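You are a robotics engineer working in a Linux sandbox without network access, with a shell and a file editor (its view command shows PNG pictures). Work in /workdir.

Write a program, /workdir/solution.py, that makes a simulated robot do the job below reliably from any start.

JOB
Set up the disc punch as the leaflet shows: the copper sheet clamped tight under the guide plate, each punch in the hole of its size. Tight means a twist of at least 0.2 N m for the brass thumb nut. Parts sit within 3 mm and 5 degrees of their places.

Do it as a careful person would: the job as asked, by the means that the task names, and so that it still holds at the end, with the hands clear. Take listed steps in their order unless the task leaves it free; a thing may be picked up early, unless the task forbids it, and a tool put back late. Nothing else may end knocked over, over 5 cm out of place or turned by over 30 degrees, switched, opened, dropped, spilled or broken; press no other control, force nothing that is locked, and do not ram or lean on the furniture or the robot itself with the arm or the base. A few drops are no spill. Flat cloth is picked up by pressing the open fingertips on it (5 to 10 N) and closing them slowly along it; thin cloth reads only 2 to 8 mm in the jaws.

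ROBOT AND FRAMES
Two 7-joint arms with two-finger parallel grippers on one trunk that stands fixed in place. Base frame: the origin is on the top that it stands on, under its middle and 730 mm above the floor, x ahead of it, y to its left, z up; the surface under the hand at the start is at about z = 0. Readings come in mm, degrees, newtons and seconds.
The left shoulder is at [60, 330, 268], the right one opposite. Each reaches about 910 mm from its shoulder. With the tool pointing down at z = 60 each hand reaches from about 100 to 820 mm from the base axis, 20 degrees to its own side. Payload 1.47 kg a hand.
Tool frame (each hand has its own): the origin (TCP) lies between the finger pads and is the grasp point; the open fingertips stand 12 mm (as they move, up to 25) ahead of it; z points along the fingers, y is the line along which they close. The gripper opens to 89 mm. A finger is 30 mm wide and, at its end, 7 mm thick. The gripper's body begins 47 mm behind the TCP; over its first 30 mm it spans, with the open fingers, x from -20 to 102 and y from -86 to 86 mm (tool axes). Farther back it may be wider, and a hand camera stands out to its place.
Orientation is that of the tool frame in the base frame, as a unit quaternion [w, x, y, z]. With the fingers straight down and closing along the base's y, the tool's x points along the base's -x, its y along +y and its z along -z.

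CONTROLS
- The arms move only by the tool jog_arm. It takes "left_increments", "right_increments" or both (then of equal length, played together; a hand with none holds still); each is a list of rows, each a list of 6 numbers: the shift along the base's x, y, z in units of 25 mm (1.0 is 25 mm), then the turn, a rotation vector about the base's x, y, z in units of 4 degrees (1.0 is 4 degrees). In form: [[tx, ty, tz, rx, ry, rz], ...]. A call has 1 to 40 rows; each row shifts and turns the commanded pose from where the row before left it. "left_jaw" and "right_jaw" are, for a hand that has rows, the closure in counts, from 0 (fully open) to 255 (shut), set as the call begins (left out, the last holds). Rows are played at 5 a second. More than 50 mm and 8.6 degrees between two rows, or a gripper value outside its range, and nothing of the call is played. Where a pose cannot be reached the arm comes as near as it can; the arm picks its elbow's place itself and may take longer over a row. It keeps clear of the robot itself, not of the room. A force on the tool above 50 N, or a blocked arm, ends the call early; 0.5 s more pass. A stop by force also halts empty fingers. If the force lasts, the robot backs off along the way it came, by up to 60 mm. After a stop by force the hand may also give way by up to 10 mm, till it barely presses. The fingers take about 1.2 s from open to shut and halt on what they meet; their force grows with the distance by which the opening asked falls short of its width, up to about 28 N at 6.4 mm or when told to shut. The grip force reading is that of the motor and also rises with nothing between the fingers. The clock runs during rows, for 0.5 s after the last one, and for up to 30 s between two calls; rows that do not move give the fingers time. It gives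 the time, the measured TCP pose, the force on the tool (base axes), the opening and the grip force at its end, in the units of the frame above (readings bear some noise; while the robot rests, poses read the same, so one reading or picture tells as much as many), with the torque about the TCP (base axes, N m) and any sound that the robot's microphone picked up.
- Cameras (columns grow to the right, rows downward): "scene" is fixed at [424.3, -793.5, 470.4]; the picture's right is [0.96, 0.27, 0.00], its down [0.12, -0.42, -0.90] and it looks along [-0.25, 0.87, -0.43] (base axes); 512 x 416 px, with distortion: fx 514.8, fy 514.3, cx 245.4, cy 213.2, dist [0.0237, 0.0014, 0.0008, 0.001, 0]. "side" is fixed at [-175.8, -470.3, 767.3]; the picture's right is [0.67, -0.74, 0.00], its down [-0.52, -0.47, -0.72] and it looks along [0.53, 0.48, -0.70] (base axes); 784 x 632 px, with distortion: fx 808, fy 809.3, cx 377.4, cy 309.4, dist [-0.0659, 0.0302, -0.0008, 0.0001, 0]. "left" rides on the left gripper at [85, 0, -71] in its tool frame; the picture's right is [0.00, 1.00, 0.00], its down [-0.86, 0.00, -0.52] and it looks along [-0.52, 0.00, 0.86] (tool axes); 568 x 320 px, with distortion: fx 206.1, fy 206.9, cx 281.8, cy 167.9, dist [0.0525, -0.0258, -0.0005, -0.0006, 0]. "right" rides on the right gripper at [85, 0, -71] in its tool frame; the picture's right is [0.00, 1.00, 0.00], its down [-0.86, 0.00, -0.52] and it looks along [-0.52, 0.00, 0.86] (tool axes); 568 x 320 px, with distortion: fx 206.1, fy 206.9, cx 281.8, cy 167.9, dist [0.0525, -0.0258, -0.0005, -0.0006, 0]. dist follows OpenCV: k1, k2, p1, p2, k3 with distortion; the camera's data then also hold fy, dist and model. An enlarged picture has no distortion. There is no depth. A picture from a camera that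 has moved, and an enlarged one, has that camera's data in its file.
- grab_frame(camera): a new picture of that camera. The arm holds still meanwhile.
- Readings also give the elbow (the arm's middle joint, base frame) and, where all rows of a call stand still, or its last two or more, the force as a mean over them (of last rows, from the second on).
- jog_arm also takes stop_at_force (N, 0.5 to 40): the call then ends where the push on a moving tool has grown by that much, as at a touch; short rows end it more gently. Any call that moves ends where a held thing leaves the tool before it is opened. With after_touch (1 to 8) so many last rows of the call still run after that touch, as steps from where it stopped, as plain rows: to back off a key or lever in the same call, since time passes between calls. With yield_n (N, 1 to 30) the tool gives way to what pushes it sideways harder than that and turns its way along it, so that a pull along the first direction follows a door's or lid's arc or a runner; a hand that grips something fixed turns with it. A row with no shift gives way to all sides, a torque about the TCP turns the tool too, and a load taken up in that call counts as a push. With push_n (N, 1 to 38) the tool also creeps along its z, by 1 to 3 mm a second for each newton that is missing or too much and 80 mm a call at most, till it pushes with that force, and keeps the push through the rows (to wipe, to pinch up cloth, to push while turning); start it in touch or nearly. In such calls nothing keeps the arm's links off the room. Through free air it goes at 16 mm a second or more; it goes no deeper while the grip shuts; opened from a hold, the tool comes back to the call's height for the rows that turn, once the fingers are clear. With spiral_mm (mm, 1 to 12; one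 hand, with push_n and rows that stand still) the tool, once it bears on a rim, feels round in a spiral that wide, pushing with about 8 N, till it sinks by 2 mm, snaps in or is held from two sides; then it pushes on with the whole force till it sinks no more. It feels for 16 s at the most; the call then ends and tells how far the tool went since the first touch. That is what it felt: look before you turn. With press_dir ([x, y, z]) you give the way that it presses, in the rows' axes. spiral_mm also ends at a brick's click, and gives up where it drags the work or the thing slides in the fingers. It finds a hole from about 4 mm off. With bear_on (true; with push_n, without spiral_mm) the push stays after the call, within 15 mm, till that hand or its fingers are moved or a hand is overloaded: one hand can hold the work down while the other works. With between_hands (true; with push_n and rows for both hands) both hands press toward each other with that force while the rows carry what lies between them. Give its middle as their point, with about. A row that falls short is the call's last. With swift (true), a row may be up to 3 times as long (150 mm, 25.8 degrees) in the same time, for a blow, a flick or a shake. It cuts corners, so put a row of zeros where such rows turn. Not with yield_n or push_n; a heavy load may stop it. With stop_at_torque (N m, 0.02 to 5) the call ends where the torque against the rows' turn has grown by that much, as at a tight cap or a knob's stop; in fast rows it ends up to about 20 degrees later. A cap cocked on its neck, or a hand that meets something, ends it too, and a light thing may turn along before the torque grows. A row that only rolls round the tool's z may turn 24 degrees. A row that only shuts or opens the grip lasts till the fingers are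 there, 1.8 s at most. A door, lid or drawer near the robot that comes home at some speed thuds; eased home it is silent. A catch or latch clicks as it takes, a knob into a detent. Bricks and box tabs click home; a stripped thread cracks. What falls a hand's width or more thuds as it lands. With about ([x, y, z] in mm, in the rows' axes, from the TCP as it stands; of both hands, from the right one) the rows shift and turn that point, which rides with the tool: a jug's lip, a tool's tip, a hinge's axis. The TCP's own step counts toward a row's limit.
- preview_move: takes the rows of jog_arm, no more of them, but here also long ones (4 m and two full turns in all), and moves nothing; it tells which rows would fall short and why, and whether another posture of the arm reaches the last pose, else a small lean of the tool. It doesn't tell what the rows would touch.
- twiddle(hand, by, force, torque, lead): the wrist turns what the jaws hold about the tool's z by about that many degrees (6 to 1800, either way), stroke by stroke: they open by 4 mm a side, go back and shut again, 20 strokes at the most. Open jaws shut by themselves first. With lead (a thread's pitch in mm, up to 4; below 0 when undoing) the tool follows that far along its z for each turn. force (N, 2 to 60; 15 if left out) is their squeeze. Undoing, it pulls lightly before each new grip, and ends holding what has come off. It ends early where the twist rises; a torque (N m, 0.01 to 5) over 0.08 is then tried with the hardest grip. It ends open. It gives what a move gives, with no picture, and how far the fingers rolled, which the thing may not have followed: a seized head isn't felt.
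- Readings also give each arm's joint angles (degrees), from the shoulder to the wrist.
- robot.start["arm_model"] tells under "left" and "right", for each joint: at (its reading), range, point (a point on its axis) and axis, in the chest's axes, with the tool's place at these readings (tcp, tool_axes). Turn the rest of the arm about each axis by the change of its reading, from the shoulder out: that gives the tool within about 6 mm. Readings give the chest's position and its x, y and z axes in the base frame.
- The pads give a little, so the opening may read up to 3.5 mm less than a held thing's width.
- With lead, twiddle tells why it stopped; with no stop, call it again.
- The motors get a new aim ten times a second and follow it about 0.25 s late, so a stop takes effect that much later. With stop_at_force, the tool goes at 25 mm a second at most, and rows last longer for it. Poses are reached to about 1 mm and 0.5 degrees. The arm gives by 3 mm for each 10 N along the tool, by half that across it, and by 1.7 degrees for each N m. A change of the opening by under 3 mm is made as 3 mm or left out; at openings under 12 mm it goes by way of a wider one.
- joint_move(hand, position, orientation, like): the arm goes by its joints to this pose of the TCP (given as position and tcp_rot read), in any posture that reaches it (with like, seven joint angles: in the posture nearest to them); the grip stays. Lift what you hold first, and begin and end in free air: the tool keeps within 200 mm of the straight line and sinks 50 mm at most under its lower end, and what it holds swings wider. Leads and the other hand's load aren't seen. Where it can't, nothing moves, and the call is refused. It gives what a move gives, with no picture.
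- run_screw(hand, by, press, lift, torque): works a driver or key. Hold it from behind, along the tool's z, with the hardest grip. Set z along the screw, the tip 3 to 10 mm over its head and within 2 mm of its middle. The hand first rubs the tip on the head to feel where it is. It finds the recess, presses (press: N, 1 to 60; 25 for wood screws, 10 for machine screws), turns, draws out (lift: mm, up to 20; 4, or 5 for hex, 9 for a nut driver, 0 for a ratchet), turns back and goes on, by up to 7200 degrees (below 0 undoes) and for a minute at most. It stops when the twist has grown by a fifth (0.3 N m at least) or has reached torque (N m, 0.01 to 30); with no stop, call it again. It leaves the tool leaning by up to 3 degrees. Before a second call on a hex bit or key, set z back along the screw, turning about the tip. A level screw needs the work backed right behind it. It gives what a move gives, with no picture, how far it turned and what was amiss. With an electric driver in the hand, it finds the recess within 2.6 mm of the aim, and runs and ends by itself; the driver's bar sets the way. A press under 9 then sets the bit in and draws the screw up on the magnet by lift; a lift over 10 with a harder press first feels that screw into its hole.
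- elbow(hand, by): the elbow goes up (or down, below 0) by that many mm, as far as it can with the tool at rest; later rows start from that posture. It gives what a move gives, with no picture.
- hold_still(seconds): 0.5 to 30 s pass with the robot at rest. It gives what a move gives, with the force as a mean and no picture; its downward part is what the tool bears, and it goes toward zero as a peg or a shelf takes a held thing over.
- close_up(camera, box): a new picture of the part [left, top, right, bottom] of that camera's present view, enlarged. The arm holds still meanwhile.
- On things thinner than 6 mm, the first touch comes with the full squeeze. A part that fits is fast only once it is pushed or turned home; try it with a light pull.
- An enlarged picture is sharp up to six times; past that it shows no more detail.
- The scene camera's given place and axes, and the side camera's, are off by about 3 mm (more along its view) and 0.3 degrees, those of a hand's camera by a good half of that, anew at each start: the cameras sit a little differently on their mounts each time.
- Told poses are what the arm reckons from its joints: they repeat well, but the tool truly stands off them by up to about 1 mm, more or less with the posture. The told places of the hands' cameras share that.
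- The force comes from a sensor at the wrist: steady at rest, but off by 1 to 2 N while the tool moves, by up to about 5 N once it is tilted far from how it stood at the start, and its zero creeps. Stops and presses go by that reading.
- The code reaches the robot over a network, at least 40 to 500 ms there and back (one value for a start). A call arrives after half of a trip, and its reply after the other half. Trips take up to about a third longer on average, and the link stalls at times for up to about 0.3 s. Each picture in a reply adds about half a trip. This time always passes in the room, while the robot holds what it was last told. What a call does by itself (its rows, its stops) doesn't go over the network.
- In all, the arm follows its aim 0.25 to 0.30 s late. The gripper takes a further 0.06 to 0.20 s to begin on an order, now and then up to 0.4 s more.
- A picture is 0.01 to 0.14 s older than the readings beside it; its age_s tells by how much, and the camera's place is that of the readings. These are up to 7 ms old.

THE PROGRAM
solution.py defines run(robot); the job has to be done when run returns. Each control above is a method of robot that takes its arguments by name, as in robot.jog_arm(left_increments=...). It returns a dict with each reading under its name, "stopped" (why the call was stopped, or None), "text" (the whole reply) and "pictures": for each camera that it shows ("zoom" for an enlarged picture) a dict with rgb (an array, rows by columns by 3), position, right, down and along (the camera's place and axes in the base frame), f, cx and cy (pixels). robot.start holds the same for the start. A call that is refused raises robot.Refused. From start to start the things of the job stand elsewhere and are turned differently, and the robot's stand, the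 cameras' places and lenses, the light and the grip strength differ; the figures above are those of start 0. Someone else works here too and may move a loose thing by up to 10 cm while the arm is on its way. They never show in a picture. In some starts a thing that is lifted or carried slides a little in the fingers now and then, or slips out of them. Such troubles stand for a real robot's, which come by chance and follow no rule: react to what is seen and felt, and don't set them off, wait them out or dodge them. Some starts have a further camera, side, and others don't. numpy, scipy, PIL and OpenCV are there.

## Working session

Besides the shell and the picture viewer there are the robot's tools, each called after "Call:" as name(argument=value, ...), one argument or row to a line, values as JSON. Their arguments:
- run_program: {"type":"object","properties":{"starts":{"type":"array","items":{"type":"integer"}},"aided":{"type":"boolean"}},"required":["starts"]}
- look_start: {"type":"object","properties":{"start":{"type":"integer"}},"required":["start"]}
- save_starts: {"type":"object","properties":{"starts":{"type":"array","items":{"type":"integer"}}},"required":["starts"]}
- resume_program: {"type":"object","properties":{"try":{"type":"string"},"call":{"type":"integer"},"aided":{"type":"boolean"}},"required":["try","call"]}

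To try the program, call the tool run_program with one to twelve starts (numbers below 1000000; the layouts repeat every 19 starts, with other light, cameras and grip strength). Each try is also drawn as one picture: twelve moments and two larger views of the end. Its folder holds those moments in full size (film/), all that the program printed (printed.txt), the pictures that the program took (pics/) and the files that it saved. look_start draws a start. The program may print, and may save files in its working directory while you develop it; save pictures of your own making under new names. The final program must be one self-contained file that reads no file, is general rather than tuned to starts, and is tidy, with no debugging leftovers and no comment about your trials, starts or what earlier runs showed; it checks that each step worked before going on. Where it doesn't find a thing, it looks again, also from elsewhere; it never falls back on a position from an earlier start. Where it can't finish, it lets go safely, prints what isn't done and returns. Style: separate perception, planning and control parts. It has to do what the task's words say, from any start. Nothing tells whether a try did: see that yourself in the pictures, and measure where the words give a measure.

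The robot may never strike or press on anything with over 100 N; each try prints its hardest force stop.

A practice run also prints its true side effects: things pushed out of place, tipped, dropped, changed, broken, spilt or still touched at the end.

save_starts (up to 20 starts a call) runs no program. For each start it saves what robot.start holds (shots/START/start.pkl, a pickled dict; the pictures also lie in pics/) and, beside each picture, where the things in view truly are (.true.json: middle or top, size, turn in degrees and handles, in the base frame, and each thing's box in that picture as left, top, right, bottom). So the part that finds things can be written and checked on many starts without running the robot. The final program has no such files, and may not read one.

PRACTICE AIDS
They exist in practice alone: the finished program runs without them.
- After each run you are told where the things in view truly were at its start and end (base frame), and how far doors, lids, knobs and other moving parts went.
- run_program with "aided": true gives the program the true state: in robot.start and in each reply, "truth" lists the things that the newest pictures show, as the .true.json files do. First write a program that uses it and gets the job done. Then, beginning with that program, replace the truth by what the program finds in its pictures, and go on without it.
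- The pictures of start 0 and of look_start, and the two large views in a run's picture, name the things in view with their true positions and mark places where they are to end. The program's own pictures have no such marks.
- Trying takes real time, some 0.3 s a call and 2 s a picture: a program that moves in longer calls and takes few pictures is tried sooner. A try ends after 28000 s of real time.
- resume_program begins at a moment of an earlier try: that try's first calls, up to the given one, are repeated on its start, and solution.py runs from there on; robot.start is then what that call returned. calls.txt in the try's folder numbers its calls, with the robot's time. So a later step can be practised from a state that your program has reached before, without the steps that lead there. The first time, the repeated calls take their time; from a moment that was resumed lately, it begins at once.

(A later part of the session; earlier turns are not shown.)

```bash
cd /workdir && cat src/60_job.py
```

```text
@dataclass(frozen=True)
class Step:
    """A part, and where the middle of its top comes when it is put on, in the die's frame."""

    shape: object
    place: tuple


CLAMPED = SHEET.height + PLATE.height
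NUT_ENTRY, NUT_TRAVEL = 8.2, 7.5
STEPS = (Step(SHEET, (0, 0, SHEET.height)),
         Step(PLATE, (0, 0, CLAMPED)),
         *(Step(NUT, (*at, CLAMPED + NUT.height + NUT_TRAVEL)) for at in STUDS),
         *(Step(PUNCHES[size], (*at, CLAMPED - PLATE.height + Punch.height)) for size, at in HOLES.items()))
PLATE_STEP = STEPS[1]
NUT_STEPS = tuple(step for step in STEPS if step.shape is NUT)
TIGHTENING_TORQUES = (0.3, 0.27, 0.24)
SETBACKS_ALLOWED = 14


def field_of_view(shape):
    return shape.length / 2 + 20 if isinstance(shape, Slab) else shape.height / 2 + 28


class Job:
    def __init__(self, robot):
        self.arms = {hand: Arm(robot, hand) for hand in SHOULDERS}
        self.arm = self.arms["left"]
        self.scene = None
        self.die_seen_by = {}
        self.done = {}
        self.tight = False
        self.scenery = []
        self.failed_grasps = []
        self.mishap = None

    # ---- Getting about

    def use(self, hand):
        """Makes a hand the working one; the other waits at its parking pose."""
        if hand != self.arm.hand:
            self.withdraw()
            self.arm = self.arms[hand]

    def withdraw(self):
        if length(origin(self.arm.tool) - origin(self.arm.park)) > 20:
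            if self.travel(self.arm.park):
                self.arm.square_up()
            else:
                self.arm.rise(2 * PICK_HOVER)
                self.arm.stand_by()

    def travel(self, goal, then=(), opening=None, margin=0.0):
        """Goes to a pose if that, and the poses to come after it, can be reached."""
        arm = self.arm
        arm.raise_elbow()
        if self.scene:
            widest = max(arm.opening, opening or 0)
            route = plan_route(self.scene, arm.hand, arm.tool, goal, widest, arm.load)
        else:
            route = sweep(arm.hand, arm_coordinates(arm.hand, arm.tool), arm_coordinates(arm.hand, goal))
        return bool(route) and arm.reaches(route, then, margin) and arm.follow(route, opening=opening)

    def both_hands(self):
        for hand in sorted(self.arms, key=lambda hand: hand != self.arm.hand):
            self.use(hand)
            yield hand

    # ---- Looking

    def survey(self, attempt):
        return [self.arm.look_over_table() for hand in self.both_hands()
                for station in survey_stations(hand, attempt)
                if self.travel(station, opening=FULL_OPENING)]

    def get_bearings(self):
        for arm in self.arms.values():
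            arm.stand_by()
        for attempt in range(3):
            views = self.survey(attempt)
            die = find_die(views)
            leaflet = find_leaflet(views, die) if die else None
            if leaflet is not None:
                break
        else:
            raise Unfinished("the die and its leaflet can't be found")
        self.scene, self.mishap = Scene(die, leaflet), die.top
        for _ in self.both_hands():
            self.calibrate()
        self.count_parts(views)

    def calibrate(self):
        """Finds the die, and how the hand's camera truly sits, from views on three sides."""
        arm, die, views = self.arm, self.scene.die, []
        swing = bearing(die.top - SHOULDERS[arm.hand])
        for turn in sorted((60, 180, 300), key=lambda turn: abs(turn - 180 - 3 * arm.twist)):
            if self.travel(tool_pose(die.top + 25 * direction(swing + turn) + 125 * UP, swing + turn)):
                views.append(arm.look(die.top, 80))
        start = np.mean([searched([view], DIE, die.pose, lattice((9, 9, 0), 1.5), 1.5).pose for view in views], axis=0)
        frame, error = fit(views, DIE.outline, start, freedom(yaw=2, mount=2), (7, *WIDE_REACH))
        arm.camera.mount = arm.camera.mount @ error
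        if len(views) < 2 or agreement(views, DIE.outline, frame) < 0.6:
            raise Unfinished(f"the {arm.hand} camera doesn't show the die clearly")
        self.die_seen_by[arm.hand] = die.pose = frame

    def look_at(self, part):
        """A close view of a part from where the hand is."""
        return self.arm.look(part.middle, field_of_view(part.shape) - 12).past(self.scene.screens(part))

    def views_of(self, point, radius):
        """Close views of a spot from three sides."""
        if abs(point[1] + 70) > 110:
            self.use("left" if point[1] > 0 else "right")
        return [self.arm.look(point, radius) for station in inspection_stations(self.arm.hand, point)
                if self.travel(station, opening=FULL_OPENING)]

    def inspect(self, guess):
        """The part that a close look shows at a guess, or None if that is nothing new."""
        views = self.views_of(spot_of(guess), field_of_view(guess.shape) + 10)
        views = [view.past(self.scene.screens(guess)) for view in views]
        part = identify(views, guess) if len(views) > 1 else None
        return part if part and self.scene.is_new(part, guess) else None

    def missing(self):
        wanted = Counter(step.shape for step in STEPS if step not in self.done)
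        return wanted - Counter(part.shape for part in self.scene.loose)

    def count_parts(self, views):
        """Lists the loose parts that a survey shows, and looks closer for those that it lacks."""
        scene = self.scene
        scene.loose = []
        for shape in (SHEET, PLATE):
            if shape in self.missing():
                guesses = slab_guesses(views, shape, [REST_BAR.height + shape.height])
                scene.loose += [guess for guess in guesses if guess.quality > 0.8 and scene.is_new(guess)][:1]
        for shape, heights in ((NUT, [13]), (PUNCHES[16], [53, 58])):
            guesses = itertools.islice(filter(scene.is_new, round_guesses(views, shape, heights)), 45)
            for part in ranked([identify_upright(views, guess) for guess in guesses]):
                if part.quality > SURE and part.shape in self.missing() and scene.is_new(part):
                    scene.loose.append(part)
        scene.note_holders()
        for shape in list(self.missing()):
            self.search_for(shape, views)
        if not self.missing() and not self.scenery:
            self.scenery = [spot_of(guess) for shape in (NUT, PUNCHES[16])
                            for guess in self.suspects(views, shape) if scene.is_new(guess)]

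    def search_for(self, shape, views):
        """Looks closely at one suspect after the other. If none is certain, the likeliest is listed."""
        uncertain = []
        for guess in itertools.islice(filter(self.scene.is_new, self.suspects(views, shape)), 6):
            if shape not in self.missing():
                return
            part = self.inspect(guess)
            if part and part.quality > CERTAIN:
                self.scene.loose.append(part)
            else:
                self.scenery.append(spot_of(guess))
                uncertain += [part] if part and part.shape == shape else []
        if shape in self.missing():
            self.scene.loose += ranked(filter(self.scene.is_new, uncertain))[:1]

    def suspects(self, views, shape):
        """Places where a part may lie that has fallen: those that are new and in the open first."""
        if isinstance(shape, Slab):
            return slab_guesses(views, shape, shape.height + np.arange(0, 50, 9))
        solids = self.scene.obstacles()

        def doubt(guess):
            spot = spot_of(guess)
            old = any(length((spot - other) * [1, 1, 0.4]) < 12 for other in self.scenery)
            buried = min(solid.distance(spot) for solid in solids) < 2
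            return 0.4 * old + 0.2 * buried + length(spot - self.mishap) / 1200 - guess.quality

        fallen = sorted(round_guesses(views, shape, np.arange(3, 100, 5.0)), key=doubt)
        if shape is NUT:
            return fallen
        on_their_caps = sorted(round_guesses(views, shape, np.arange(20, 100, 5.0), UPSIDE_DOWN), key=doubt)
        return fallen[:3] + [guess for guess in on_their_caps if abs(guess.bottom) < 12][:2] + fallen[3:]

    def locate(self, step):
        """A loose part for a step, as it lies now."""
        for attempt in range(4):
            if attempt:
                self.count_parts(self.survey(attempt))
            guesses = [part for part in self.scene.loose if part.shape == step.shape]
            if guesses:
                guess = min(guesses, key=lambda part: length(part.top - origin(self.seat(step))))
                part = self.inspect(guess)
                self.scene.loose.remove(guess)
                if part:
                    self.scene.loose.append(part)
                    if part.shape == step.shape:
                        return part
                self.mishap = guess.top
        raise Unfinished(f"the {step.shape.name} can't be found")

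    def check_work(self):
        """Looks at all that has been put on, and takes back the steps whose parts are out of place."""
        views = self.views_of(self.scene.die.top + 25 * UP, field_of_view(DIE))
        correction = inverse(self.seat_error(views))
        for step, part in list(self.done.items()):
            if step.shape is SHEET and PLATE_STEP in self.done:
                continue
            seen = seen_again([view.past(self.scene.screens(part)) for view in views], part)
            if not (seen and self.is_seated(Part(step.shape, correction @ seen.pose), step)):
                self.scene.fitted.remove(self.done.pop(step))
                self.scene.loose += [seen] if seen else []

    # ---- Handling

    def seat(self, step):
        return self.die_seen_by[self.arm.hand] @ pose(step.place)

    def is_seated(self, part, step):
        offset = inverse(self.seat(step)) @ part.pose
        turned = min(abs(wrapped(yaw_of(offset) - spin)) for spin in symmetries(part.shape))
        sunk = NUT_TRAVEL if part.shape is NUT else 0
        return (length(origin(offset)[:2]) < 2.2 and -2.5 - sunk < offset[2, 3] < 2.5
                and tilt_of(offset) < 4 and (turned < 3 or not isinstance(part.shape, Slab)))

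    def approaches(self, part, step):
        """Goes over one grasp in reach after the other, first those unlike the ones that failed."""
        for margin, since in ((7, 0), (3, len(self.failed_grasps))):
            for hand, grasp, opening in itertools.islice(plan_picks(self.scene, part, self.seat(step)), 120):
                if any(hand == other and alike(grasp, failed) for other, failed in self.failed_grasps[since:]):
                    continue
                self.use(hand)
                self.arm.set_opening(opening)
                if self.travel(above(grasp, PICK_HOVER), [above(grasp, PLACE_HOVER), grasp], margin=margin):
                    yield grasp
                    self.failed_grasps.append((hand, grasp))

    def take_hold(self, part, grasp):
        """From over a grasp, aims once more, goes down and grips. Tells whether that worked."""
        arm = self.arm
        seen = follow_up(self.look_at(part), part)
        if not seen:
            raise Setback(f"the {part.shape.name} is no longer where it was")
        if isinstance(part.shape, Slab) or tilt_of(part.pose) > 45:
            grasp = seen.pose @ inverse(part.pose) @ grasp
        else:
            grasp = shifted(grasp, seen.top - part.top)
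        if not arm.settle(shifted(grasp, 28 * UP)):
            return False
        if part.shape is SHEET and fingertip_height(inverse(seen.pose) @ grasp, SHEET.width) > -2:
            arm.set_opening(SHEET.width + 6)
            arm.touch(shifted(grasp, -9 * UP), force=3, step=0.8)
        else:
            arm.touch(grasp, force=4, step=2.5)
        return arm.tool[2, 3] < grasp[2, 3] + 3 and arm.grip(Load.taken(seen, arm.tool))

    def pick(self, part, step):
        """Picks a part up. Tells whether the fingers can get at it at all."""
        for tries, grasp in enumerate(self.approaches(part, step), 1):
            if self.take_hold(part, grasp):
                self.scene.loose.remove(part)
                self.arm.rise(PLACE_HOVER, step=8)
                return True
            self.arm.rise(PICK_HOVER)
            if tries == 5:
                raise Setback(f"the fingers get no hold on the {part.shape.name}")
        return False

    def drag(self, part):
        """Presses a corner of the shut fingers on a part, or into the plate's middle hole, and pulls."""
        for hand, tool, shift in plan_drags(self.scene, part):
            self.use(hand)
            arm = self.arm
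            arm.set_opening(0)
            if self.travel(above(tool, PICK_HOVER), [tool, shifted(tool, shift)]):
                arm.move([shifted(tool, 10 * UP)], step=8)
                arm.touch(shifted(tool, -8 * UP), force=4)
                arm.touch(shifted(arm.tool, shift), force=20, step=3)
                arm.rise(PICK_HOVER)
                part.pose = shifted(part.pose, shift)
                return
        raise Unfinished(f"neither hand can get at the {part.shape.name}")

    def check_grip(self):
        """Sees how the load lies in the fingers now. Tells whether it has slid."""
        arm, load = self.arm, self.arm.load
        if load.by_its_ends:
            return False
        seen = grip_seen(self.look_at(load.at(arm.tool)), load.shape, load.grip)
        change, load.grip = inverse(load.grip) @ seen.pose, shifted(seen.pose, (0, -seen.pose[1, 3], 0))
        return length(origin(change)) > 2.5 or length(turn_of(change)) > 2

    def bring(self, choices):
        """Carries the load over the first tool pose in reach. Gives that pose, or None."""
        arm = self.arm
        for _ in range(4):
            for tool in itertools.islice(choices(), 12):
                rise = PLACE_HOVER + (10 if isinstance(arm.load.shape, Slab) else 0)
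                if self.travel(shifted(tool, rise * UP), [tool]):
                    break
            else:
                return None
            target = tool @ arm.load.grip
            if not self.check_grip():
                break
        return target @ inverse(arm.load.grip)

    def set_down(self):
        """Leaves the load on a free spot, upright if the grip allows it, or else where it came from."""
        arm = self.arm

        def choices():
            for lying in (False, True):
                yield from itertools.islice(set_downs(self.scene, arm.hand, arm.load, lying), 5)
            yield arm.load.source

        tool = self.bring(choices)
        if tool is None:
            raise Unfinished(f"there is no room to put the {arm.load.shape.name} down")
        arm.move([shifted(tool, 12 * UP)], step=8)
        arm.touch(shifted(tool, -8 * UP), force=3)
        self.scene.loose.append(arm.load.at(arm.tool))
        arm.release()
        arm.rise(PICK_HOVER)

    def lower_into_seat(self, seat):
        """Lowers the load onto its seat, feeling for the hole or stud. Tells whether it got there."""
        arm, shape = self.arm, self.arm.load.shape
        entry = STUD_HEIGHT if isinstance(shape, Slab) else NUT_ENTRY if shape is NUT else PLATE.height
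        home = min(entry - 4, 6)

        def offset():
            return arm.load.at(arm.tool).top - origin(seat)

        if not arm.settle(shifted(seat, (entry + 6) * UP) @ inverse(arm.load.grip)):
            return False
        arm.touch(shifted(arm.tool, -(offset()[2] + 4) * UP), force=3 if shape is SHEET else 7)
        if offset()[2] > 3:
            self.check_grip()
        if shape is not SHEET and 1.8 < offset()[2] < entry - 2.5:
            arm.jog([], rest=10, push_n=10, yield_n=2, press_dir=[0, 0, -1])
        for _ in range(2):
            if shape is not SHEET and home < offset()[2] < entry + 3:
                arm.jog([], rest=3, push_n=10, spiral_mm=4, press_dir=[0, 0, -1])
        return -6 < offset()[2] < home and length(offset()[:2]) < 5

    def seat_error(self, views, screens=()):
        """How far off the die shows in these views."""
        work = Part(DIE, self.die_seen_by[self.arm.hand])
        if PLATE_STEP in self.done:
            work = Part(PLATE, self.seat(PLATE_STEP))
        screens = [*screens, *(part.solid for part in self.scene.fitted + self.scene.loose
                               if part.top[2] > work.top[2] + 3 or work.shape is DIE)]
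        return work_error([view.past(screens) for view in views], work)

    def put_on(self, step):
        """Puts the load in its place. Tells whether this grip allowed it."""
        arm = self.arm

        def choices():
            return (tool for _, tool in
                    placements(self.scene, arm.hand, arm.load, self.seat(step), symmetries(step.shape)))

        for _ in range(3):
            tool = self.bring(choices)
            if tool is None:
                return False
            view = arm.look(origin(self.seat(PLATE_STEP)), 62)
            screens = [arm.load.at(arm.tool).solid, *finger_solids(arm.tool, arm.opening)]
            if self.lower_into_seat(self.seat_error([view], screens) @ tool @ arm.load.grip):
                arm.release()
                arm.rise(PICK_HOVER)
                return True
            arm.move([shifted(arm.tool, 20 * UP)], step=5)
        return False

    def sits_right(self, part, step):
        """Whether a part shows where it is thought to be, and that is its place."""
        seen = seen_again([self.look_at(part)], part)
        return bool(seen) and self.is_seated(seen, step)

    def install(self, step):
        for _ in range(9):
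            part = self.locate(step)
            if self.is_seated(part, step):
                self.scene.loose.remove(part)
                break
            hides_sheet = self.lies_on_sheet(part)
            if not self.pick(part, step):
                self.drag(part)
                continue
            if not hides_sheet and self.put_on(step):
                part = Part(step.shape, self.seat(step))
                if not self.sits_right(part, step):
                    raise Setback(f"the {step.shape.name} doesn't show in its place")
                break
            self.set_down()
            if hides_sheet:
                raise Setback("the guide plate may have shifted the sheet")
        else:
            raise Setback(f"no grip on the {step.shape.name} lets it be put in its place")
        self.done[step] = part
        self.scene.fitted.append(part)

    def lies_on_sheet(self, part):
        return part.shape is PLATE and part.solid.distance(self.scene.die.top) < 50 and part.top[2] > DIE.height

    # ---- The nuts

    def turn_nut(self, step, **limit):
        """Turns a nut till the twist rises. Gives the reason for the stop and the nut's height."""
        arm, nut = self.arm, self.done[step]
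        top = np.r_[origin(self.seat(step))[:2], nut.top[2]]
        grasp = grip_pose(top, top[2] - 10.8, NUT.width, bearing(SHOULDERS[arm.hand] - top), 0)
        if not self.travel(above(grasp, 25), [grasp], NUT.width + 12):
            raise Setback("the nut on the stud is out of reach")
        if not arm.settle(above(grasp, 16)) or arm.touch(shifted(arm.tool, -16 * UP), force=5, step=2.5):
            raise Setback("the fingers don't get down beside the nut")
        stop = next(filter(None, (arm.screw(**limit) for _ in range(1 if limit else 5))), "")
        arm.set_opening(NUT.width + 12)
        arm.rise(PICK_HOVER)
        arm.unwind()
        lowest = Part(NUT, shifted(self.seat(step), -NUT_TRAVEL * UP))
        seen = seen_again([self.look_at(nut)], lowest)
        if not (seen and self.is_seated(seen, step)):
            return stop, False
        nut.pose = seen.pose
        return stop, nut.top[2] < lowest.top[2] + 1.5

    def tighten(self):
        """Runs both nuts down onto the plate, then tightens them in turn and the first once more."""
        for step in NUT_STEPS:
            if not any(self.turn_nut(step)[1] for _ in range(3)):
                raise Setback("a nut doesn't run down its stud")
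        for step in (*NUT_STEPS, NUT_STEPS[0]):
            results = (self.turn_nut(step, torque=torque) for torque in TIGHTENING_TORQUES)
            if not any(down and "torque asked for" in stop for stop, down in results):
                raise Setback("a nut doesn't get tight")
        self.tight = True

    # ---- The whole job

    def work(self):
        self.get_bearings()
        for setbacks in range(SETBACKS_ALLOWED):
            try:
                if setbacks:
                    self.recover()
                for step in STEPS:
                    if isinstance(step.shape, Punch) and not self.tight:
                        self.tighten()
                    if step not in self.done:
                        self.install(step)
                self.check_work()
                if not self.left_to_do():
                    return
            except Setback as setback:
                print(f"Setback: {setback}.")
                self.mishap = origin(self.arm.tool)
        raise Unfinished("there were too many setbacks")

    def recover(self):
        """Frees the hand and finds out how things stand."""
        self.free_hand()
        self.count_parts(self.survey(0))
        if self.done and not any(map(self.lies_on_sheet, self.scene.loose)):
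            self.check_work()

    def free_hand(self):
        self.arm.jog(way_up(self.arm.tool, PICK_HOVER), step=8)
        if self.arm.load:
            self.set_down()

    def left_to_do(self):
        return ([f"put on the {step.shape.name}" for step in STEPS if step not in self.done]
                + ([] if self.tight else ["tighten the nuts"]))


def run(robot):
    job = Job(robot)
    troubles = Setback, Unfinished, robot.Refused
    try:
        job.work()
        print("The disc punch is set up.")
    except troubles as reason:
        print(f"Stopped, since {reason}. Not done: {', '.join(job.left_to_do())}.")
        with suppress(*troubles):
            job.free_hand()
    with suppress(*troubles):
        job.withdraw()
```

```bash
cd /workdir && cat src/50_arm.py
```

```text
# ======================================================================================
# Control
# ======================================================================================


class Setback(Exception):
    """A step didn't work; a new look at the table and another go may mend it."""


class Unfinished(Exception):
    """The job can't be carried on."""


class Arm:
    """One arm with its gripper and camera."""

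    def __init__(self, robot, hand):
        self.robot, self.hand = robot, hand
        self.camera = HandCamera()
        self.load, self.least_opening = None, 0.0
        self.park = arm_pose(hand, 300, 50 * SIDES[hand], 350)
        self.read(robot.start)

    def read(self, reply):
        """Takes in the readings of a reply and gives the reason for its stop, if any."""
        w, x, y, z = reply[f"{self.hand}_tcp_rot"]
        turn = Rotation.from_quat([x, y, z, w]).as_rotvec(degrees=True)
        self.tool = pose(reply[f"{self.hand}_position"], turn)
        self.opening = reply[f"{self.hand}_gripper_width"]
        self.twist = SIDES[self.hand] * reply[f"{self.hand}_joint angles"][6]
        self.elbow = np.array(reply[f"{self.hand}_elbow"])
        stop = reply["stopped"] or ""
        if self.load and ("left the tool" in stop or self.opening < self.least_opening):
            name, self.load = self.load.shape.name, None
            raise Setback(f"the {name} left the fingers")
        return stop

    def rows(self, poses, step=np.inf, turn=np.inf):
        rows = []
        for start, end in zip([self.tool, *poses], poses):
            shift, spin = origin(end) - origin(start), turn_of(end @ inverse(start))
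            count = int(max(length(shift) / step, length(spin) / turn)) + 1
            rows += [(np.r_[shift / 25, spin / 4] / count).tolist()] * count
        return rows

    def jog(self, poses, step=30.0, rest=0, opening=None, **options):
        """Moves through poses, then rests for so many rows. Gives the reason for a stop, if any."""
        if opening is not None:
            options[f"{self.hand}_jaw"] = int(np.clip(round(255 * (1 - opening / FULL_OPENING)), 0, 255))
        rows = self.rows(poses, step, 8.0) + [[0.0] * 6] * rest
        for first in range(0, len(rows), 40):
            options[f"{self.hand}_increments"] = rows[first:first + 40]
            stop = self.read(self.robot.jog_arm(**options))
            if stop:
                return stop
        return ""

    def move(self, poses, **options):
        """Moves through free air. Tells whether the last pose was reached."""
        stop = self.jog(poses, **options)
        if stop:
            raise Setback(f"the {self.hand} hand was stopped: {stop}")
        return length(origin(self.tool) - origin(poses[-1])) < 4

    def follow(self, route, **options):
        """Goes along a route, and back again if it falls short. Tells whether it got to the end."""
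        if self.move(route, rest=1, **options):
            return True
        reached = np.argmin([np.linalg.norm((tool - self.tool) * [100, 100, 100, 1]) for tool in route])
        self.move(route[max(reached - 1, 0)::-1])
        return False

    def reaches(self, route, then=(), margin=0.0):
        """Whether a route can be gone, and the poses after it, also if these are nearer by a margin."""
        inward = margin * direction(bearing(SHOULDERS[self.hand] - origin(route[-1])))
        spare = [shifted(tool, inward) for tool in (*then[::-1], route[-1]) if margin]
        rows = self.rows([*route[::-4][::-1], *then, *spare])
        return "fall short" not in self.robot.preview_move(**{f"{self.hand}_increments": rows})["text"]

    def settle(self, goal):
        """Creeps up on a pose as closely as the motors allow. Tells whether it is in reach."""
        for _ in range(4):
            if not self.move([goal], step=8, rest=1):
                return False
            if length((origin(self.tool) - origin(goal))[:2]) < 0.3:
                break
        return True

    def touch(self, goal, force, step=1.2):
        """Goes slowly to a pose, or as far as the first touch. Tells whether it touched."""
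        return bool(self.jog([goal], step=step, stop_at_force=force))

    def rise(self, height, step=12.0):
        self.move(way_up(self.tool, height), step=step)

    def set_opening(self, opening):
        if abs(opening - self.opening) > 1.5:
            self.jog([], rest=2 + int(abs(opening - self.opening) / 14), opening=opening)

    def grip(self, load):
        """Closes the fingers, on the thin sheet only lightly. Tells whether they hold the load."""
        self.set_opening(load.width - 2.4 if load.shape is SHEET else 0)
        if -1.7 < self.opening - load.width < 1.2:
            self.load, self.least_opening = load, load.width - (2.0 if load.shape is SHEET else 4.0)
            return True
        self.set_opening(max(self.opening, load.width) + RELEASE_PLAY)
        return False

    def release(self):
        opening, self.load = self.load.width + RELEASE_PLAY, None
        self.jog([], rest=4, opening=opening)

    def screw(self, **limit):
        """Turns the nut between the fingers clockwise. Gives the reason for a stop, if any."""
        return self.read(self.robot.twiddle(hand=self.hand, by=1800, lead=THREAD_LEAD, **limit))

    def unwind(self):
        """Brings the wrist to the middle of its range."""
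        self.move([self.tool @ level((0, 0, 0), turn) for turn in np.linspace(0, self.twist, 4)[1:]])

    def stand_by(self):
        """From wherever it starts, draws in above the table and then swings to its parking pose."""
        start = arm_coordinates(self.hand, self.tool)
        start[3] += 360 * round((180 + self.twist - start[3]) / 360)
        end = arm_coordinates(self.hand, self.park)
        drawn_in = np.array([end[0], start[1], end[2], start[3], 0, 0])
        self.move(sweep(self.hand, start, drawn_in) + sweep(self.hand, drawn_in, end), opening=FULL_OPENING)
        self.square_up()

    def square_up(self):
        """At the parking pose, takes the posture with the elbow straight up."""
        x, y, z, w = Rotation.from_matrix(self.park[:3, :3]).as_quat().tolist()
        self.read(self.robot.joint_move(hand=self.hand, position=origin(self.park).tolist(),
                                        orientation=[w, x, y, z], like=[-50, -30, 0, 125, 0, 85, 0]))

    def raise_elbow(self):
        sag = Posture(self.hand, self.tool).elbow[2] - self.elbow[2]
        if sag > 30:
            self.read(self.robot.elbow(hand=self.hand, by=float(sag)))

    def view(self, box):
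        picture = self.robot.close_up(camera=self.hand, box=box)["pictures"]["zoom"]
        tool = self.tool.copy()
        axes = np.array([picture["right"], picture["down"], picture["along"]]).T
        tool[:3, :3] = axes @ HandCamera.NOMINAL[:3, :3].T
        return View(picture, self.camera, tool)

    def look(self, point, radius):
        return self.view(self.camera.box_around(self.tool, point, radius))

    def look_over_table(self):
        """From a lookout, the strip of the table that the fingers don't hide."""
        middle = HandCamera.CENTRE[0] + 0.6 * SIDES[self.hand] * (self.tool[0, 3] - 300)
        return self.view([int(middle) - 178, 0, int(middle) + 178, 200])
```

```bash
cd /workdir && cat src/40_plan.py
```

```text
# ======================================================================================
# Planning
# ======================================================================================

SHOULDERS = {"left": np.array([60.0, 330.0, 268.0]), "right": np.array([60.0, -330.0, 268.0])}
SIDES = {"left": 1, "right": -1}
UPPER_ARM, FOREARM, WRIST_OFFSET, TOOL_LENGTH = 298.0, 351.0, 76.0, 247.0
FINGER_HALF_WIDTH, FULL_OPENING = 15.0, 88.8
PICK_HOVER, PLACE_HOVER, STRAIGHT_RISE, CARRY_HEIGHT = 55.0, 30.0, 38.0, 78.0
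RELEASE_PLAY, STEEP_PITCH = 5.0, 55
PITCHES = (0, -15, 15, -25, 30, -35, 45, STEEP_PITCH)
SAG = 12.0  # room left under a load in case it sinks in the fingers


@dataclass
class Scene:
    """What is known of the table."""

    die: Part
    leaflet: np.ndarray
    holders: dict = field(default_factory=dict)
    loose: list = field(default_factory=list)
    fitted: list = field(default_factory=list)

    def note_holders(self):
        """The rest and the stand are known by the parts that they hold."""
        slabs = [part for part in self.loose if isinstance(part.shape, Slab)
                 and abs(part.bottom - REST_BAR.height) < 3]
        if len(slabs) == 2 and abs(length(slabs[0].top - slabs[1].top) - 100) < 5:
            frame = level((slabs[0].top + slabs[1].top) * [0.5, 0.5, 0], yaw_of(slabs[1].pose))
            bars = [Part(REST_BAR, frame @ pose((x, y, REST_BAR.height)))
                    for x in (-36, 36) for y in (-50, 50)]
            self.holders[REST] = [Part(REST, frame @ pose(REST.height * UP)), *bars]
        row = sorted((part.top for part in self.loose if part.shape.width < 15 and part.top[2] > 55),
                     key=lambda top: -top[1])
        if len(row) == 3 and length(row[2] - row[0]) < 80 and length(row[0] + row[2] - 2 * row[1]) < 9:
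            frame = level((*row[1][:2], STAND.height), bearing(row[2] - row[0]))
            self.holders[STAND] = [Part(STAND, frame @ pose((-18, 24, 0)))]

    def surroundings(self):
        lean = np.degrees(np.arctan2(LEAFLET_DEPTH, LEAFLET_HEIGHT))
        slope = np.hypot(LEAFLET_DEPTH, LEAFLET_HEIGHT)
        leaflet = self.leaflet @ pose(turn=(-lean, 0, 0)) @ pose((0, 100, slope / 2))
        wall = apply(self.leaflet, (0, LEAFLET_DEPTH, 0))[0]
        solids = [Solid(leaflet, (LEAFLET_WIDTH / 2 + 5, 103, slope / 2)),
                  Solid(pose((wall + 500, 0, 0)), (500, 2000, 2000)),
                  Solid(pose(), (50, 50, 120), round=True)]
        for shoulder in SHOULDERS.values():
            foot = pose(shoulder * [1, 1, 0])
            solids.append(Solid(foot, (62, 62, 330), round=True))
        return solids

    def things(self, without=None):
        base = Part(DIE_BASE, shifted(self.die.pose, (DIE_BASE.height - DIE.height) * UP))
        parts = [self.die, base, *itertools.chain(*self.holders.values()), *self.loose, *self.fitted]
        stud = np.array([STUD_WIDTH, STUD_WIDTH, STUD_HEIGHT]) / 2
        return ([part.solid for part in parts if part is not without]
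                + [Solid(self.die.pose @ pose((*at, stud[2])), stud, round=True) for at in STUDS])

    def screens(self, part):
        """What may hide some of a part's edges."""
        if isinstance(part.shape, Slab):
            return [other.solid for other in self.loose + self.fitted if not isinstance(other.shape, Slab)]
        return self.things(part)

    def obstacles(self, without=None):
        return self.surroundings() + self.things(without)

    def is_new(self, part, without=None):
        """Whether a find is neither part of the surroundings nor something known already."""
        known = [other for other in (self.die, *self.loose, *self.fitted) if other is not without]
        if isinstance(part.shape, Slab):
            twins = (PLATE, DIE) if part.shape is PLATE else (SHEET,)
            taken = any(length(other.top - part.top) < 7 for other in known if other.shape in twins)
        else:
            axis = np.linspace(part.top, 2 * part.middle - part.top, 7)
            taken = any(other.solid.distance(axis).min() < 0 or other.solid.distance(part.top) < 4
                        for other in known if other.shape in kin(part.shape))
        return not taken and all(solid.distance(part.top) > 6 for solid in self.surroundings())


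@dataclass
class Load:
    """A part in the fingers, with its pose in the tool's frame and the tool pose that took it."""

    shape: object
    grip: np.ndarray
    source: np.ndarray

    @classmethod
    def taken(cls, part, tool):
        """Closing fingers centre a part and square it to their pads."""
        grip = inverse(tool) @ part.pose
        square = pose(origin(grip) * [1, 0, 1], (0, bearing(grip[[2, 0], 2]), 0))
        if isinstance(part.shape, Slab):
            square = square @ level((0, 0, 0), 90 * round(yaw_of(inverse(square) @ grip) / 90))
        elif abs(grip[1, 2]) > 0.6:
            square = inverse(tool) @ level(part.top, bearing(part.pose[:, 2])) @ pose(turn=(0, 90, 0))
        return cls(part.shape, square, tool)

    @property
    def by_its_ends(self):
        return abs(self.grip[1, 2]) > 0.6

    @property
    def width(self):
        return self.shape.height if self.by_its_ends else self.shape.width

    def at(self, tool):
        return Part(self.shape, tool @ self.grip)

    @property
    def points(self):
        solid = self.at(np.eye(4)).solid
        return apply(solid.pose, block(*zip(-solid.half, solid.half), spacing=8))


def finger_reach(opening):
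    """How far the fingertips stand ahead of the TCP."""
    return np.interp(opening, [0, 8, 23, 33, 47, 61, 75, 89],
                     [24.2, 25.0, 25.3, 24.7, 23.3, 20.9, 17.3, 12.3])


def fingertip_height(tool, opening):
    """The height of the fingertips' lowest corner."""
    corners = [(side * FINGER_HALF_WIDTH, 0, finger_reach(opening)) for side in (1, -1)]
    return apply(tool, corners)[:, 2].min()


def block(*ranges, spacing):
    """Points on the faces of a box."""
    axes = [np.linspace(low, high, int(np.ceil((high - low) / spacing)) + 1) for low, high in ranges]
    points = np.stack(np.meshgrid(*axes), axis=-1).reshape(-1, 3)
    return points[((points == points[0]) | (points == points[-1])).any(axis=1)]


@cache
def gripper_points(opening):
    """Points on the gripper in the tool's frame, each with the room that it should be given."""
    tip, gap = finger_reach(opening), opening / 2
    pieces = [(block((-15, 15), (gap, gap + 7), (tip - 40, tip), spacing=5), 0),            # finger
              (block((-8, 8), (gap + 7, gap + 15), (tip - 40, tip - 12), spacing=5), 0),    # its rib
              (block((-18, 18), (gap, gap + 42), (-77, tip - 45), spacing=14), 5),          # links
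              (block((-38, 38), (0, 60), (-150, -52), spacing=25), 8),                      # body
              (block((68, 112), (0, 18), (-108, -60), spacing=12), 7),                      # camera
              (block((-62, 80), (0, 25), (-155, -102), spacing=28), 10)]                    # its mount
    half = np.vstack([np.c_[points, np.full(len(points), room)] for points, room in pieces])
    return np.vstack([half, half * [1, -1, 1, 1]])


def finger_solids(tool, opening):
    return [Solid(tool @ pose((0, side * (opening / 2 + 9), finger_reach(opening) - 45)), (16, 9, 45))
            for side in (1, -1)]


class Posture:
    """How an arm stands, with its elbow up, when the tool is at a pose."""

    def __init__(self, hand, tool):
        shoulder, axis = SHOULDERS[hand], tool[:3, 2]
        self.flange = origin(tool) - TOOL_LENGTH * axis
        self.elbow = shoulder + UPPER_ARM * UP
        for _ in range(4):
            back = self.elbow - self.flange
            offset = unit(back - (back @ axis) * axis)
            self.wrist = self.flange + WRIST_OFFSET * offset
            out = self.wrist - shoulder
            self.stretch = length(out)
            cosine = (UPPER_ARM ** 2 + self.stretch ** 2 - FOREARM ** 2) / (2 * UPPER_ARM * self.stretch)
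            rise = np.arctan2(out[2], length(out[:2])) + np.arccos(np.clip(cosine, -1, 1))
            self.elbow = shoulder + UPPER_ARM * (np.cos(rise) * direction(bearing(out)) + np.sin(rise) * UP)
        self.twist = bearing(-offset @ tool[:3, :2])
        forearm = self.wrist - self.elbow
        self.bend = bearing((forearm @ axis, -forearm @ offset))
        self.from_other_arm = length(([self.flange, origin(tool)] - shoulder * [1, -1, 1])[:, :2]).min()

    @property
    def possible(self):
        return (115 < self.stretch < 635 and abs(self.twist) < 162 and self.bend > 15
                and self.from_other_arm > 195)

    @property
    def strain(self):
        return ((self.twist / 130) ** 4 + max(0, self.stretch - 450) / 100
                + (max(0, 165 - self.stretch) / 13) ** 2 + max(0, 250 - self.from_other_arm) / 10)

    @property
    def points(self):
        """The wrist and the forearm as balls."""
        centres = [self.flange, *np.linspace(self.wrist, (self.wrist + self.elbow) / 2, 3)]
        return np.c_[centres, np.full(4, 62.0)]


def clearance(solids, tool, opening, load=None):
    """The least distance between the gripper, with what it holds, and the solids."""
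    local = gripper_points(round(opening))
    if load:
        local = np.vstack([local, np.pad(load.points, ((0, 0), (0, 1)))])
    points, middle = apply(tool, local[:, :3]), apply(tool, (20, 0, -45))
    near = [solid for solid in solids if solid.distance(middle) < 190]
    return min(((solid.distance(points) - local[:, 3]).min() for solid in near), default=40.0)


def arm_is_clear(scene, posture):
    leaflet, wall = scene.surroundings()[:2]
    centres, radii = posture.points[:, :3], posture.points[:, 3]
    return (np.minimum.reduce([leaflet.distance(centres), wall.distance(centres), centres[:, 2] - 65])
            > radii).all()


def above(tool, rise):
    """The pose that lies higher by rise; once clear of its work, a leaning tool also draws back."""
    return shifted(tool, rise * UP - np.clip(rise - STRAIGHT_RISE, 0, 90) * tool[:3, 2] * [1, 1, 0])


def way_up(tool, rise):
    return [above(tool, min(rise, STRAIGHT_RISE)), above(tool, rise)]


def awkwardness(scene, solids, hand, tool, opening):
    """A cost for working at a pose; infinite where the arm can't be there."""
    postures = Posture(hand, tool), Posture(hand, above(tool, PICK_HOVER))
    if not all(posture.possible and arm_is_clear(scene, posture) for posture in postures):
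        return np.inf
    local = gripper_points(round(opening))
    points = apply(tool, local[:, :3])
    room = clearance(solids, tool, opening)
    if room < 0.5 or (points[:, 2] < local[:, 3]).any():
        return np.inf
    from_pedestal = length((points - SHOULDERS[hand])[:, :2]).min()
    return postures[0].strain + 8 / (1 + min(room, 20)) + max(0, 85 - from_pedestal) / 2


def arm_coordinates(hand, tool):
    """Reach and swing about the shoulder, height, the heading relative to the swing, pitch, roll."""
    offset = origin(tool) - SHOULDERS[hand]
    heading, pitch, roll = tool_angles(tool)
    swing = bearing(offset)
    return np.array([length(offset[:2]), swing, tool[2, 3], (heading - swing) % 360, pitch, roll])


def arm_pose(hand, reach, swing, height, turn=180.0, pitch=0.0, roll=0.0):
    at = SHOULDERS[hand] * [1, 1, 0] + reach * direction(swing) + height * UP
    return tool_pose(at, swing + turn, pitch, roll)


def sweep(hand, start, end, tuck=0.0):
    """Poses between two sets of arm coordinates. The wrist never passes its stop on the way."""
    change = np.abs(np.array(end) - start)
    way = length([change[0], np.radians(change[1]) * max(start[0], end[0]), change[2]])
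    count = int(max(way + tuck, 3 * change[3:].max()) / 22) + 2
    rows = np.linspace(start, end, count)
    bulge = min(max(0, 260 - (start[0] + end[0]) / 2), way / 3) - tuck
    rows[:, 0] += bulge * np.sin(np.linspace(0, np.pi, count))
    return [arm_pose(hand, *row) for row in rows]


def plan_route(scene, hand, start, goal, opening, load):
    """The lowest clear way from one pose to another, or None."""
    solids = scene.obstacles()
    lowest = max(min(start[2, 3], goal[2, 3]),
                 CARRY_HEIGHT + start[2, 3] - load.at(start).bottom if load else 135)
    for tuck, height in itertools.product((0, 90), lowest + np.array([0, 15, 30, 50, 80, 130, 220])):
        up, down = (way_up(tool, max(0, height - tool[2, 3])) for tool in (start, goal))
        poses = sweep(hand, arm_coordinates(hand, up[1]), arm_coordinates(hand, down[1]), tuck)
        postures = [Posture(hand, tool) for tool in poses]
        if (np.abs(np.diff([posture.twist for posture in postures])) > 90).any():
            continue
        if all(arm_is_clear(scene, posture) and clearance(solids, shifted(tool, -SAG * UP), opening, load) > 8
               for tool, posture in zip(poses[1:-1], postures[1:-1])):
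            return [up[0], *poses, down[0], goal]
    return None


def points_down(tool):
    return tool[2, 2] < -0.45


def grip_pose(point, low, width, heading, pitch, aside=0.0):
    """The pose with the pads on the vertical through a point and their lowest corner at height low."""
    tool, tip = tool_pose((0, 0, 0), heading, pitch), finger_reach(width)
    corner = -FINGER_HALF_WIDTH * np.sign(pitch)
    contact = apply(tool, (corner * min(1, abs(pitch) / 55) + aside, 0, tip))
    return shifted(tool, (*(np.array(point[:2]) - contact[:2]), low - apply(tool, (corner, 0, tip))[2]))


def slab_grasps(part, pitch):
    """Across the width. The less of the heavy plate the pads get, the nearer to its middle they have to be."""
    holds = ((9.3, 14), (6.5, 7), (4.5, 0)) if part.shape is PLATE else ((8.0, 28), (4.5, 28), (-1.5, 28))
    for cost, (bite, leeway) in zip((2.5, 4, 7), holds):
        asides = sorted(set(np.linspace(-leeway, leeway, 5)), key=abs)
        for aside, face, heading in itertools.product(asides, faces(part.shape), (0, 180)):
            tool = part.pose @ face @ grip_pose((aside, 0), -bite, part.shape.width, heading, pitch)
            if points_down(tool):
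                yield cost + abs(aside) / 3, [tool]


def lying_grasps(part, pitch):
    """Across a round part's axis, or by its two ends."""
    shape, headings = part.shape, bearing(part.pose[:, 2]) + np.array([0, 180])
    depths = (NUT.head / 2,) if shape is NUT else (18, 6, 32, 48)
    for (cost, depth), bite, heading in itertools.product(enumerate(depths), (9, 3), headings):
        point = apply(part.pose, -depth * UP)
        low = max(point[2] - bite, part.bottom + 0.8)
        yield cost + 6 / bite, [grip_pose(point, low, shape.width, heading, pitch)]
    if abs(tilt_of(part.pose) - 90) < 12 and abs(pitch) <= 30:
        low = part.bottom + shape.width / 4
        for aside, heading in itertools.product((0, -7, 7, -13, 13), headings + 90):
            yield 3 + abs(aside) / 8, [grip_pose(part.middle, low, shape.height, heading, pitch, aside)]


def standing_grasps(part, pitch):
    """Across a round part, from any side."""
    shape = part.shape
    outward = bearing(min((part.top - shoulder for shoulder in SHOULDERS.values()), key=length))
    holds = list(itertools.product((14.5, 7.5) if shape is NUT else (28, 20, 12), (0, -7, 7)))
    if shape is not NUT and abs(pitch) > 20:  # by the pads' foremost corner, which keeps the hand back
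        holds.append((32, 10 * np.sign(pitch) + pitch / 7))
    for bite, aside in holds:
        low = part.bottom + shape.height - bite
        yield (70 / bite + abs(aside) / 8,
               [grip_pose(part.top, low, shape.width, outward + turn, pitch, aside) for turn in range(0, 360, 15)])


def grasps(part, pitch):
    """Ways to take a part, as (cost, tool poses that all hold it alike)."""
    if isinstance(part.shape, Slab):
        return slab_grasps(part, pitch)
    return lying_grasps(part, pitch) if 8 < tilt_of(part.pose) < 172 else standing_grasps(part, pitch)


def placements(scene, hand, load, target, spins, without=None):
    """The tool poses that put a load at a pose turned by one of the spins: (cost, pose), best first."""
    solids, found = scene.obstacles(without), []
    for spin in spins:
        tool = level(origin(target), spin) @ shifted(target, -origin(target)) @ inverse(load.grip)
        if points_down(tool):
            found.append((awkwardness(scene, solids, hand, tool, load.width + RELEASE_PLAY), tool))
    return sorted((item for item in found if item[0] < np.inf), key=lambda item: item[0])


def free_spots(scene, hand, without=None):
    """Places on the table near the die that have much room about them, best first."""
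    spots = scene.die.top * [1, 1, 0] + lattice((240, 240, 0), 20)
    reach = length((spots - SHOULDERS[hand])[:, :2])
    room = np.min([solid.distance(spots + 8 * UP) for solid in scene.obstacles(without)], axis=0)
    usable = (reach > 240) & (reach < 560) & (room > 35) & (spots[:, 0] > 130)
    kept = []
    for spot in spots[usable][np.argsort((np.abs(reach - 370) / 12 - np.minimum(room, 105))[usable])]:
        if all(length(spot - other) > 50 for other in kept):
            kept.append(spot)
    return kept[:5]


def lean(part, tool):
    """By how much the tool would have to lean to hold the part upright."""
    return 180 - tilt_of(inverse(tool) @ part.pose)


def can_be_raised(scene, solids, part):
    """Whether a hand can lean so far over the top of a lying part that it can stand it up."""
    return any(lean(part, tool) < STEEP_PITCH + 3 and awkwardness(scene, solids, hand, tool, FULL_OPENING) < 3
               for _, (tool,) in itertools.islice(grasps(part, STEEP_PITCH), 2) for hand in SHOULDERS)


def resting_poses(scene, hand, shape, lying, without):
    """Where a part may be left: upright, or else with its axis lying."""
    if isinstance(shape, Slab) and REST in scene.holders and not lying:
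        rest = shifted(scene.holders[REST][0].pose, -REST.height * UP)
        yield from (rest @ pose((0, y, REST_BAR.height + shape.height)) for y in (50, -50))
    half = Part(shape, UPRIGHT).solid.half
    for spot in free_spots(scene, hand, without):
        if lying:
            yield from (pose(spot + half[0] * UP, (0, side, 0)) for side in (90, -90))
        else:
            yield level(spot + shape.height * UP)


def set_downs(scene, hand, load, lying, without=None):
    """Tool poses that leave a load in a free place."""
    solids = scene.obstacles(without)
    for target in resting_poses(scene, hand, load.shape, lying, without):
        spins = range(0, 360, 15 if Part(load.shape, target).bottom < 1 else 180)
        tools = (tool for _, tool in placements(scene, hand, load, target, spins, without)
                 if clearance(solids, shifted(tool, 4 * UP), load.width + 18, load) > 3
                 and (not lying or can_be_raised(scene, solids, load.at(tool))))
        yield from itertools.islice(tools, 3)


def onward_cost(scene, hand, part, tool, seat):
    """What it takes to bring a part to its seat once it is held like this."""
    load = Load.taken(part, tool)
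    if tilt_of(part.pose) < 30:
        direct = placements(scene, hand, load, seat, symmetries(part.shape), part)
        if direct:
            return direct[0][0]
    angle = lean(part, tool)
    if angle < STEEP_PITCH + 3 and next(set_downs(scene, hand, load, False, part), None) is not None:
        return 12 + angle / 10
    least = 90 if isinstance(part.shape, Slab) else 0
    return 30 + abs(angle - 90) / 10 if least <= angle < 148 else np.inf


def plan_picks(scene, part, seat):
    """(hand, tool pose, opening) for taking a part, best first."""
    solids, ready, serial = scene.obstacles(part), [], itertools.count()
    ways = [(cost + abs(pitch) / 10 + risk, Load.taken(part, tools[0]).width + play, tools)
            for pitch in PITCHES for cost, tools in grasps(part, pitch) for play, risk in ((18, 0), (7, 3))]
    for cost, opening, tools in sorted(ways, key=lambda way: way[0]):
        while ready and ready[0][0] < cost + 2:
            yield heapq.heappop(ready)[2:]
        for hand in SHOULDERS:
            costs = np.array([awkwardness(scene, solids, hand, tool, opening) for tool in tools])
            if costs.min() < np.inf:
                costs += cost + onward_cost(scene, hand, part, tools[0], seat)
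            for index in np.argsort(costs)[:4]:
                if costs[index] < np.inf:
                    heapq.heappush(ready, (costs[index], next(serial), hand, tools[index], opening))
    while ready:
        yield heapq.heappop(ready)[2:]


def plan_drags(scene, part):
    """(hand, tool pose, shift) for drawing a part into the open with the shut fingers, best first."""
    solids = scene.obstacles(part)
    points = Load(part.shape, part.pose, None).points

    def room(shift):
        return sum(min(solid.distance(points + share * shift).min() for solid in solids)
                   for share in (0.3, 0.6, 1, 1.5))

    shift = max((35 * direction(way) for way in range(0, 360, 15)), key=room)
    point, low = part.middle, 2 * part.middle[2] - part.bottom
    if isinstance(part.shape, Slab):
        point = apply(part.pose, (*HOLES[22], 0)) if part.shape is PLATE else part.top
        low = point[2]
    found = []
    for hand, side, pitch in itertools.product(SHOULDERS, (90, -90), (45, -35)):
        tool = grip_pose(point, low, 0, bearing(shift) + side, pitch)
        cost = sum(awkwardness(scene, solids, hand, end, 0) for end in (tool, shifted(tool, shift)))
        found.append((cost, hand, tool, shift))
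    return [way[1:] for way in sorted(found, key=lambda way: way[0]) if way[0] < np.inf]


def lookout(hand, x, y, height):
    """A pose high over the table with the camera over (x, y), looking to the hand's own side."""
    side = SIDES[hand]
    coordinates = arm_coordinates(hand, tool_pose((x, y + 85 * side, height), 90 * side))
    coordinates[0] = np.clip(coordinates[0], 250, 620)
    return arm_pose(hand, *coordinates)


def survey_stations(hand, attempt):
    """Poses from which a hand sees its half of the table; each attempt has other ones."""
    first, last = (150, -170) if hand == "left" else (-380, 20)
    near, far, slide = ((250, 400, 0), (400, 190, 40), (330, 410, -40))[attempt % 3]
    rows = np.arange(first, last - SIDES[hand], -80 * SIDES[hand]) + slide * SIDES[hand]
    return [lookout(hand, x, y, 330) for x, y in zip(itertools.cycle((near, far)), rows)]


def inspection_stations(hand, point):
    """Three poses that show a point from well apart."""
    x, back = np.clip(point[0], 250, 340), -SIDES[hand]
    if abs(point[1] - SHOULDERS[hand][1]) < 220:
        x = 350
    return [lookout(hand, x + dx, point[1] + back * dy, 290)
            for dx, dy in ((-70, 40), (70, 40), (0, 190))]
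```

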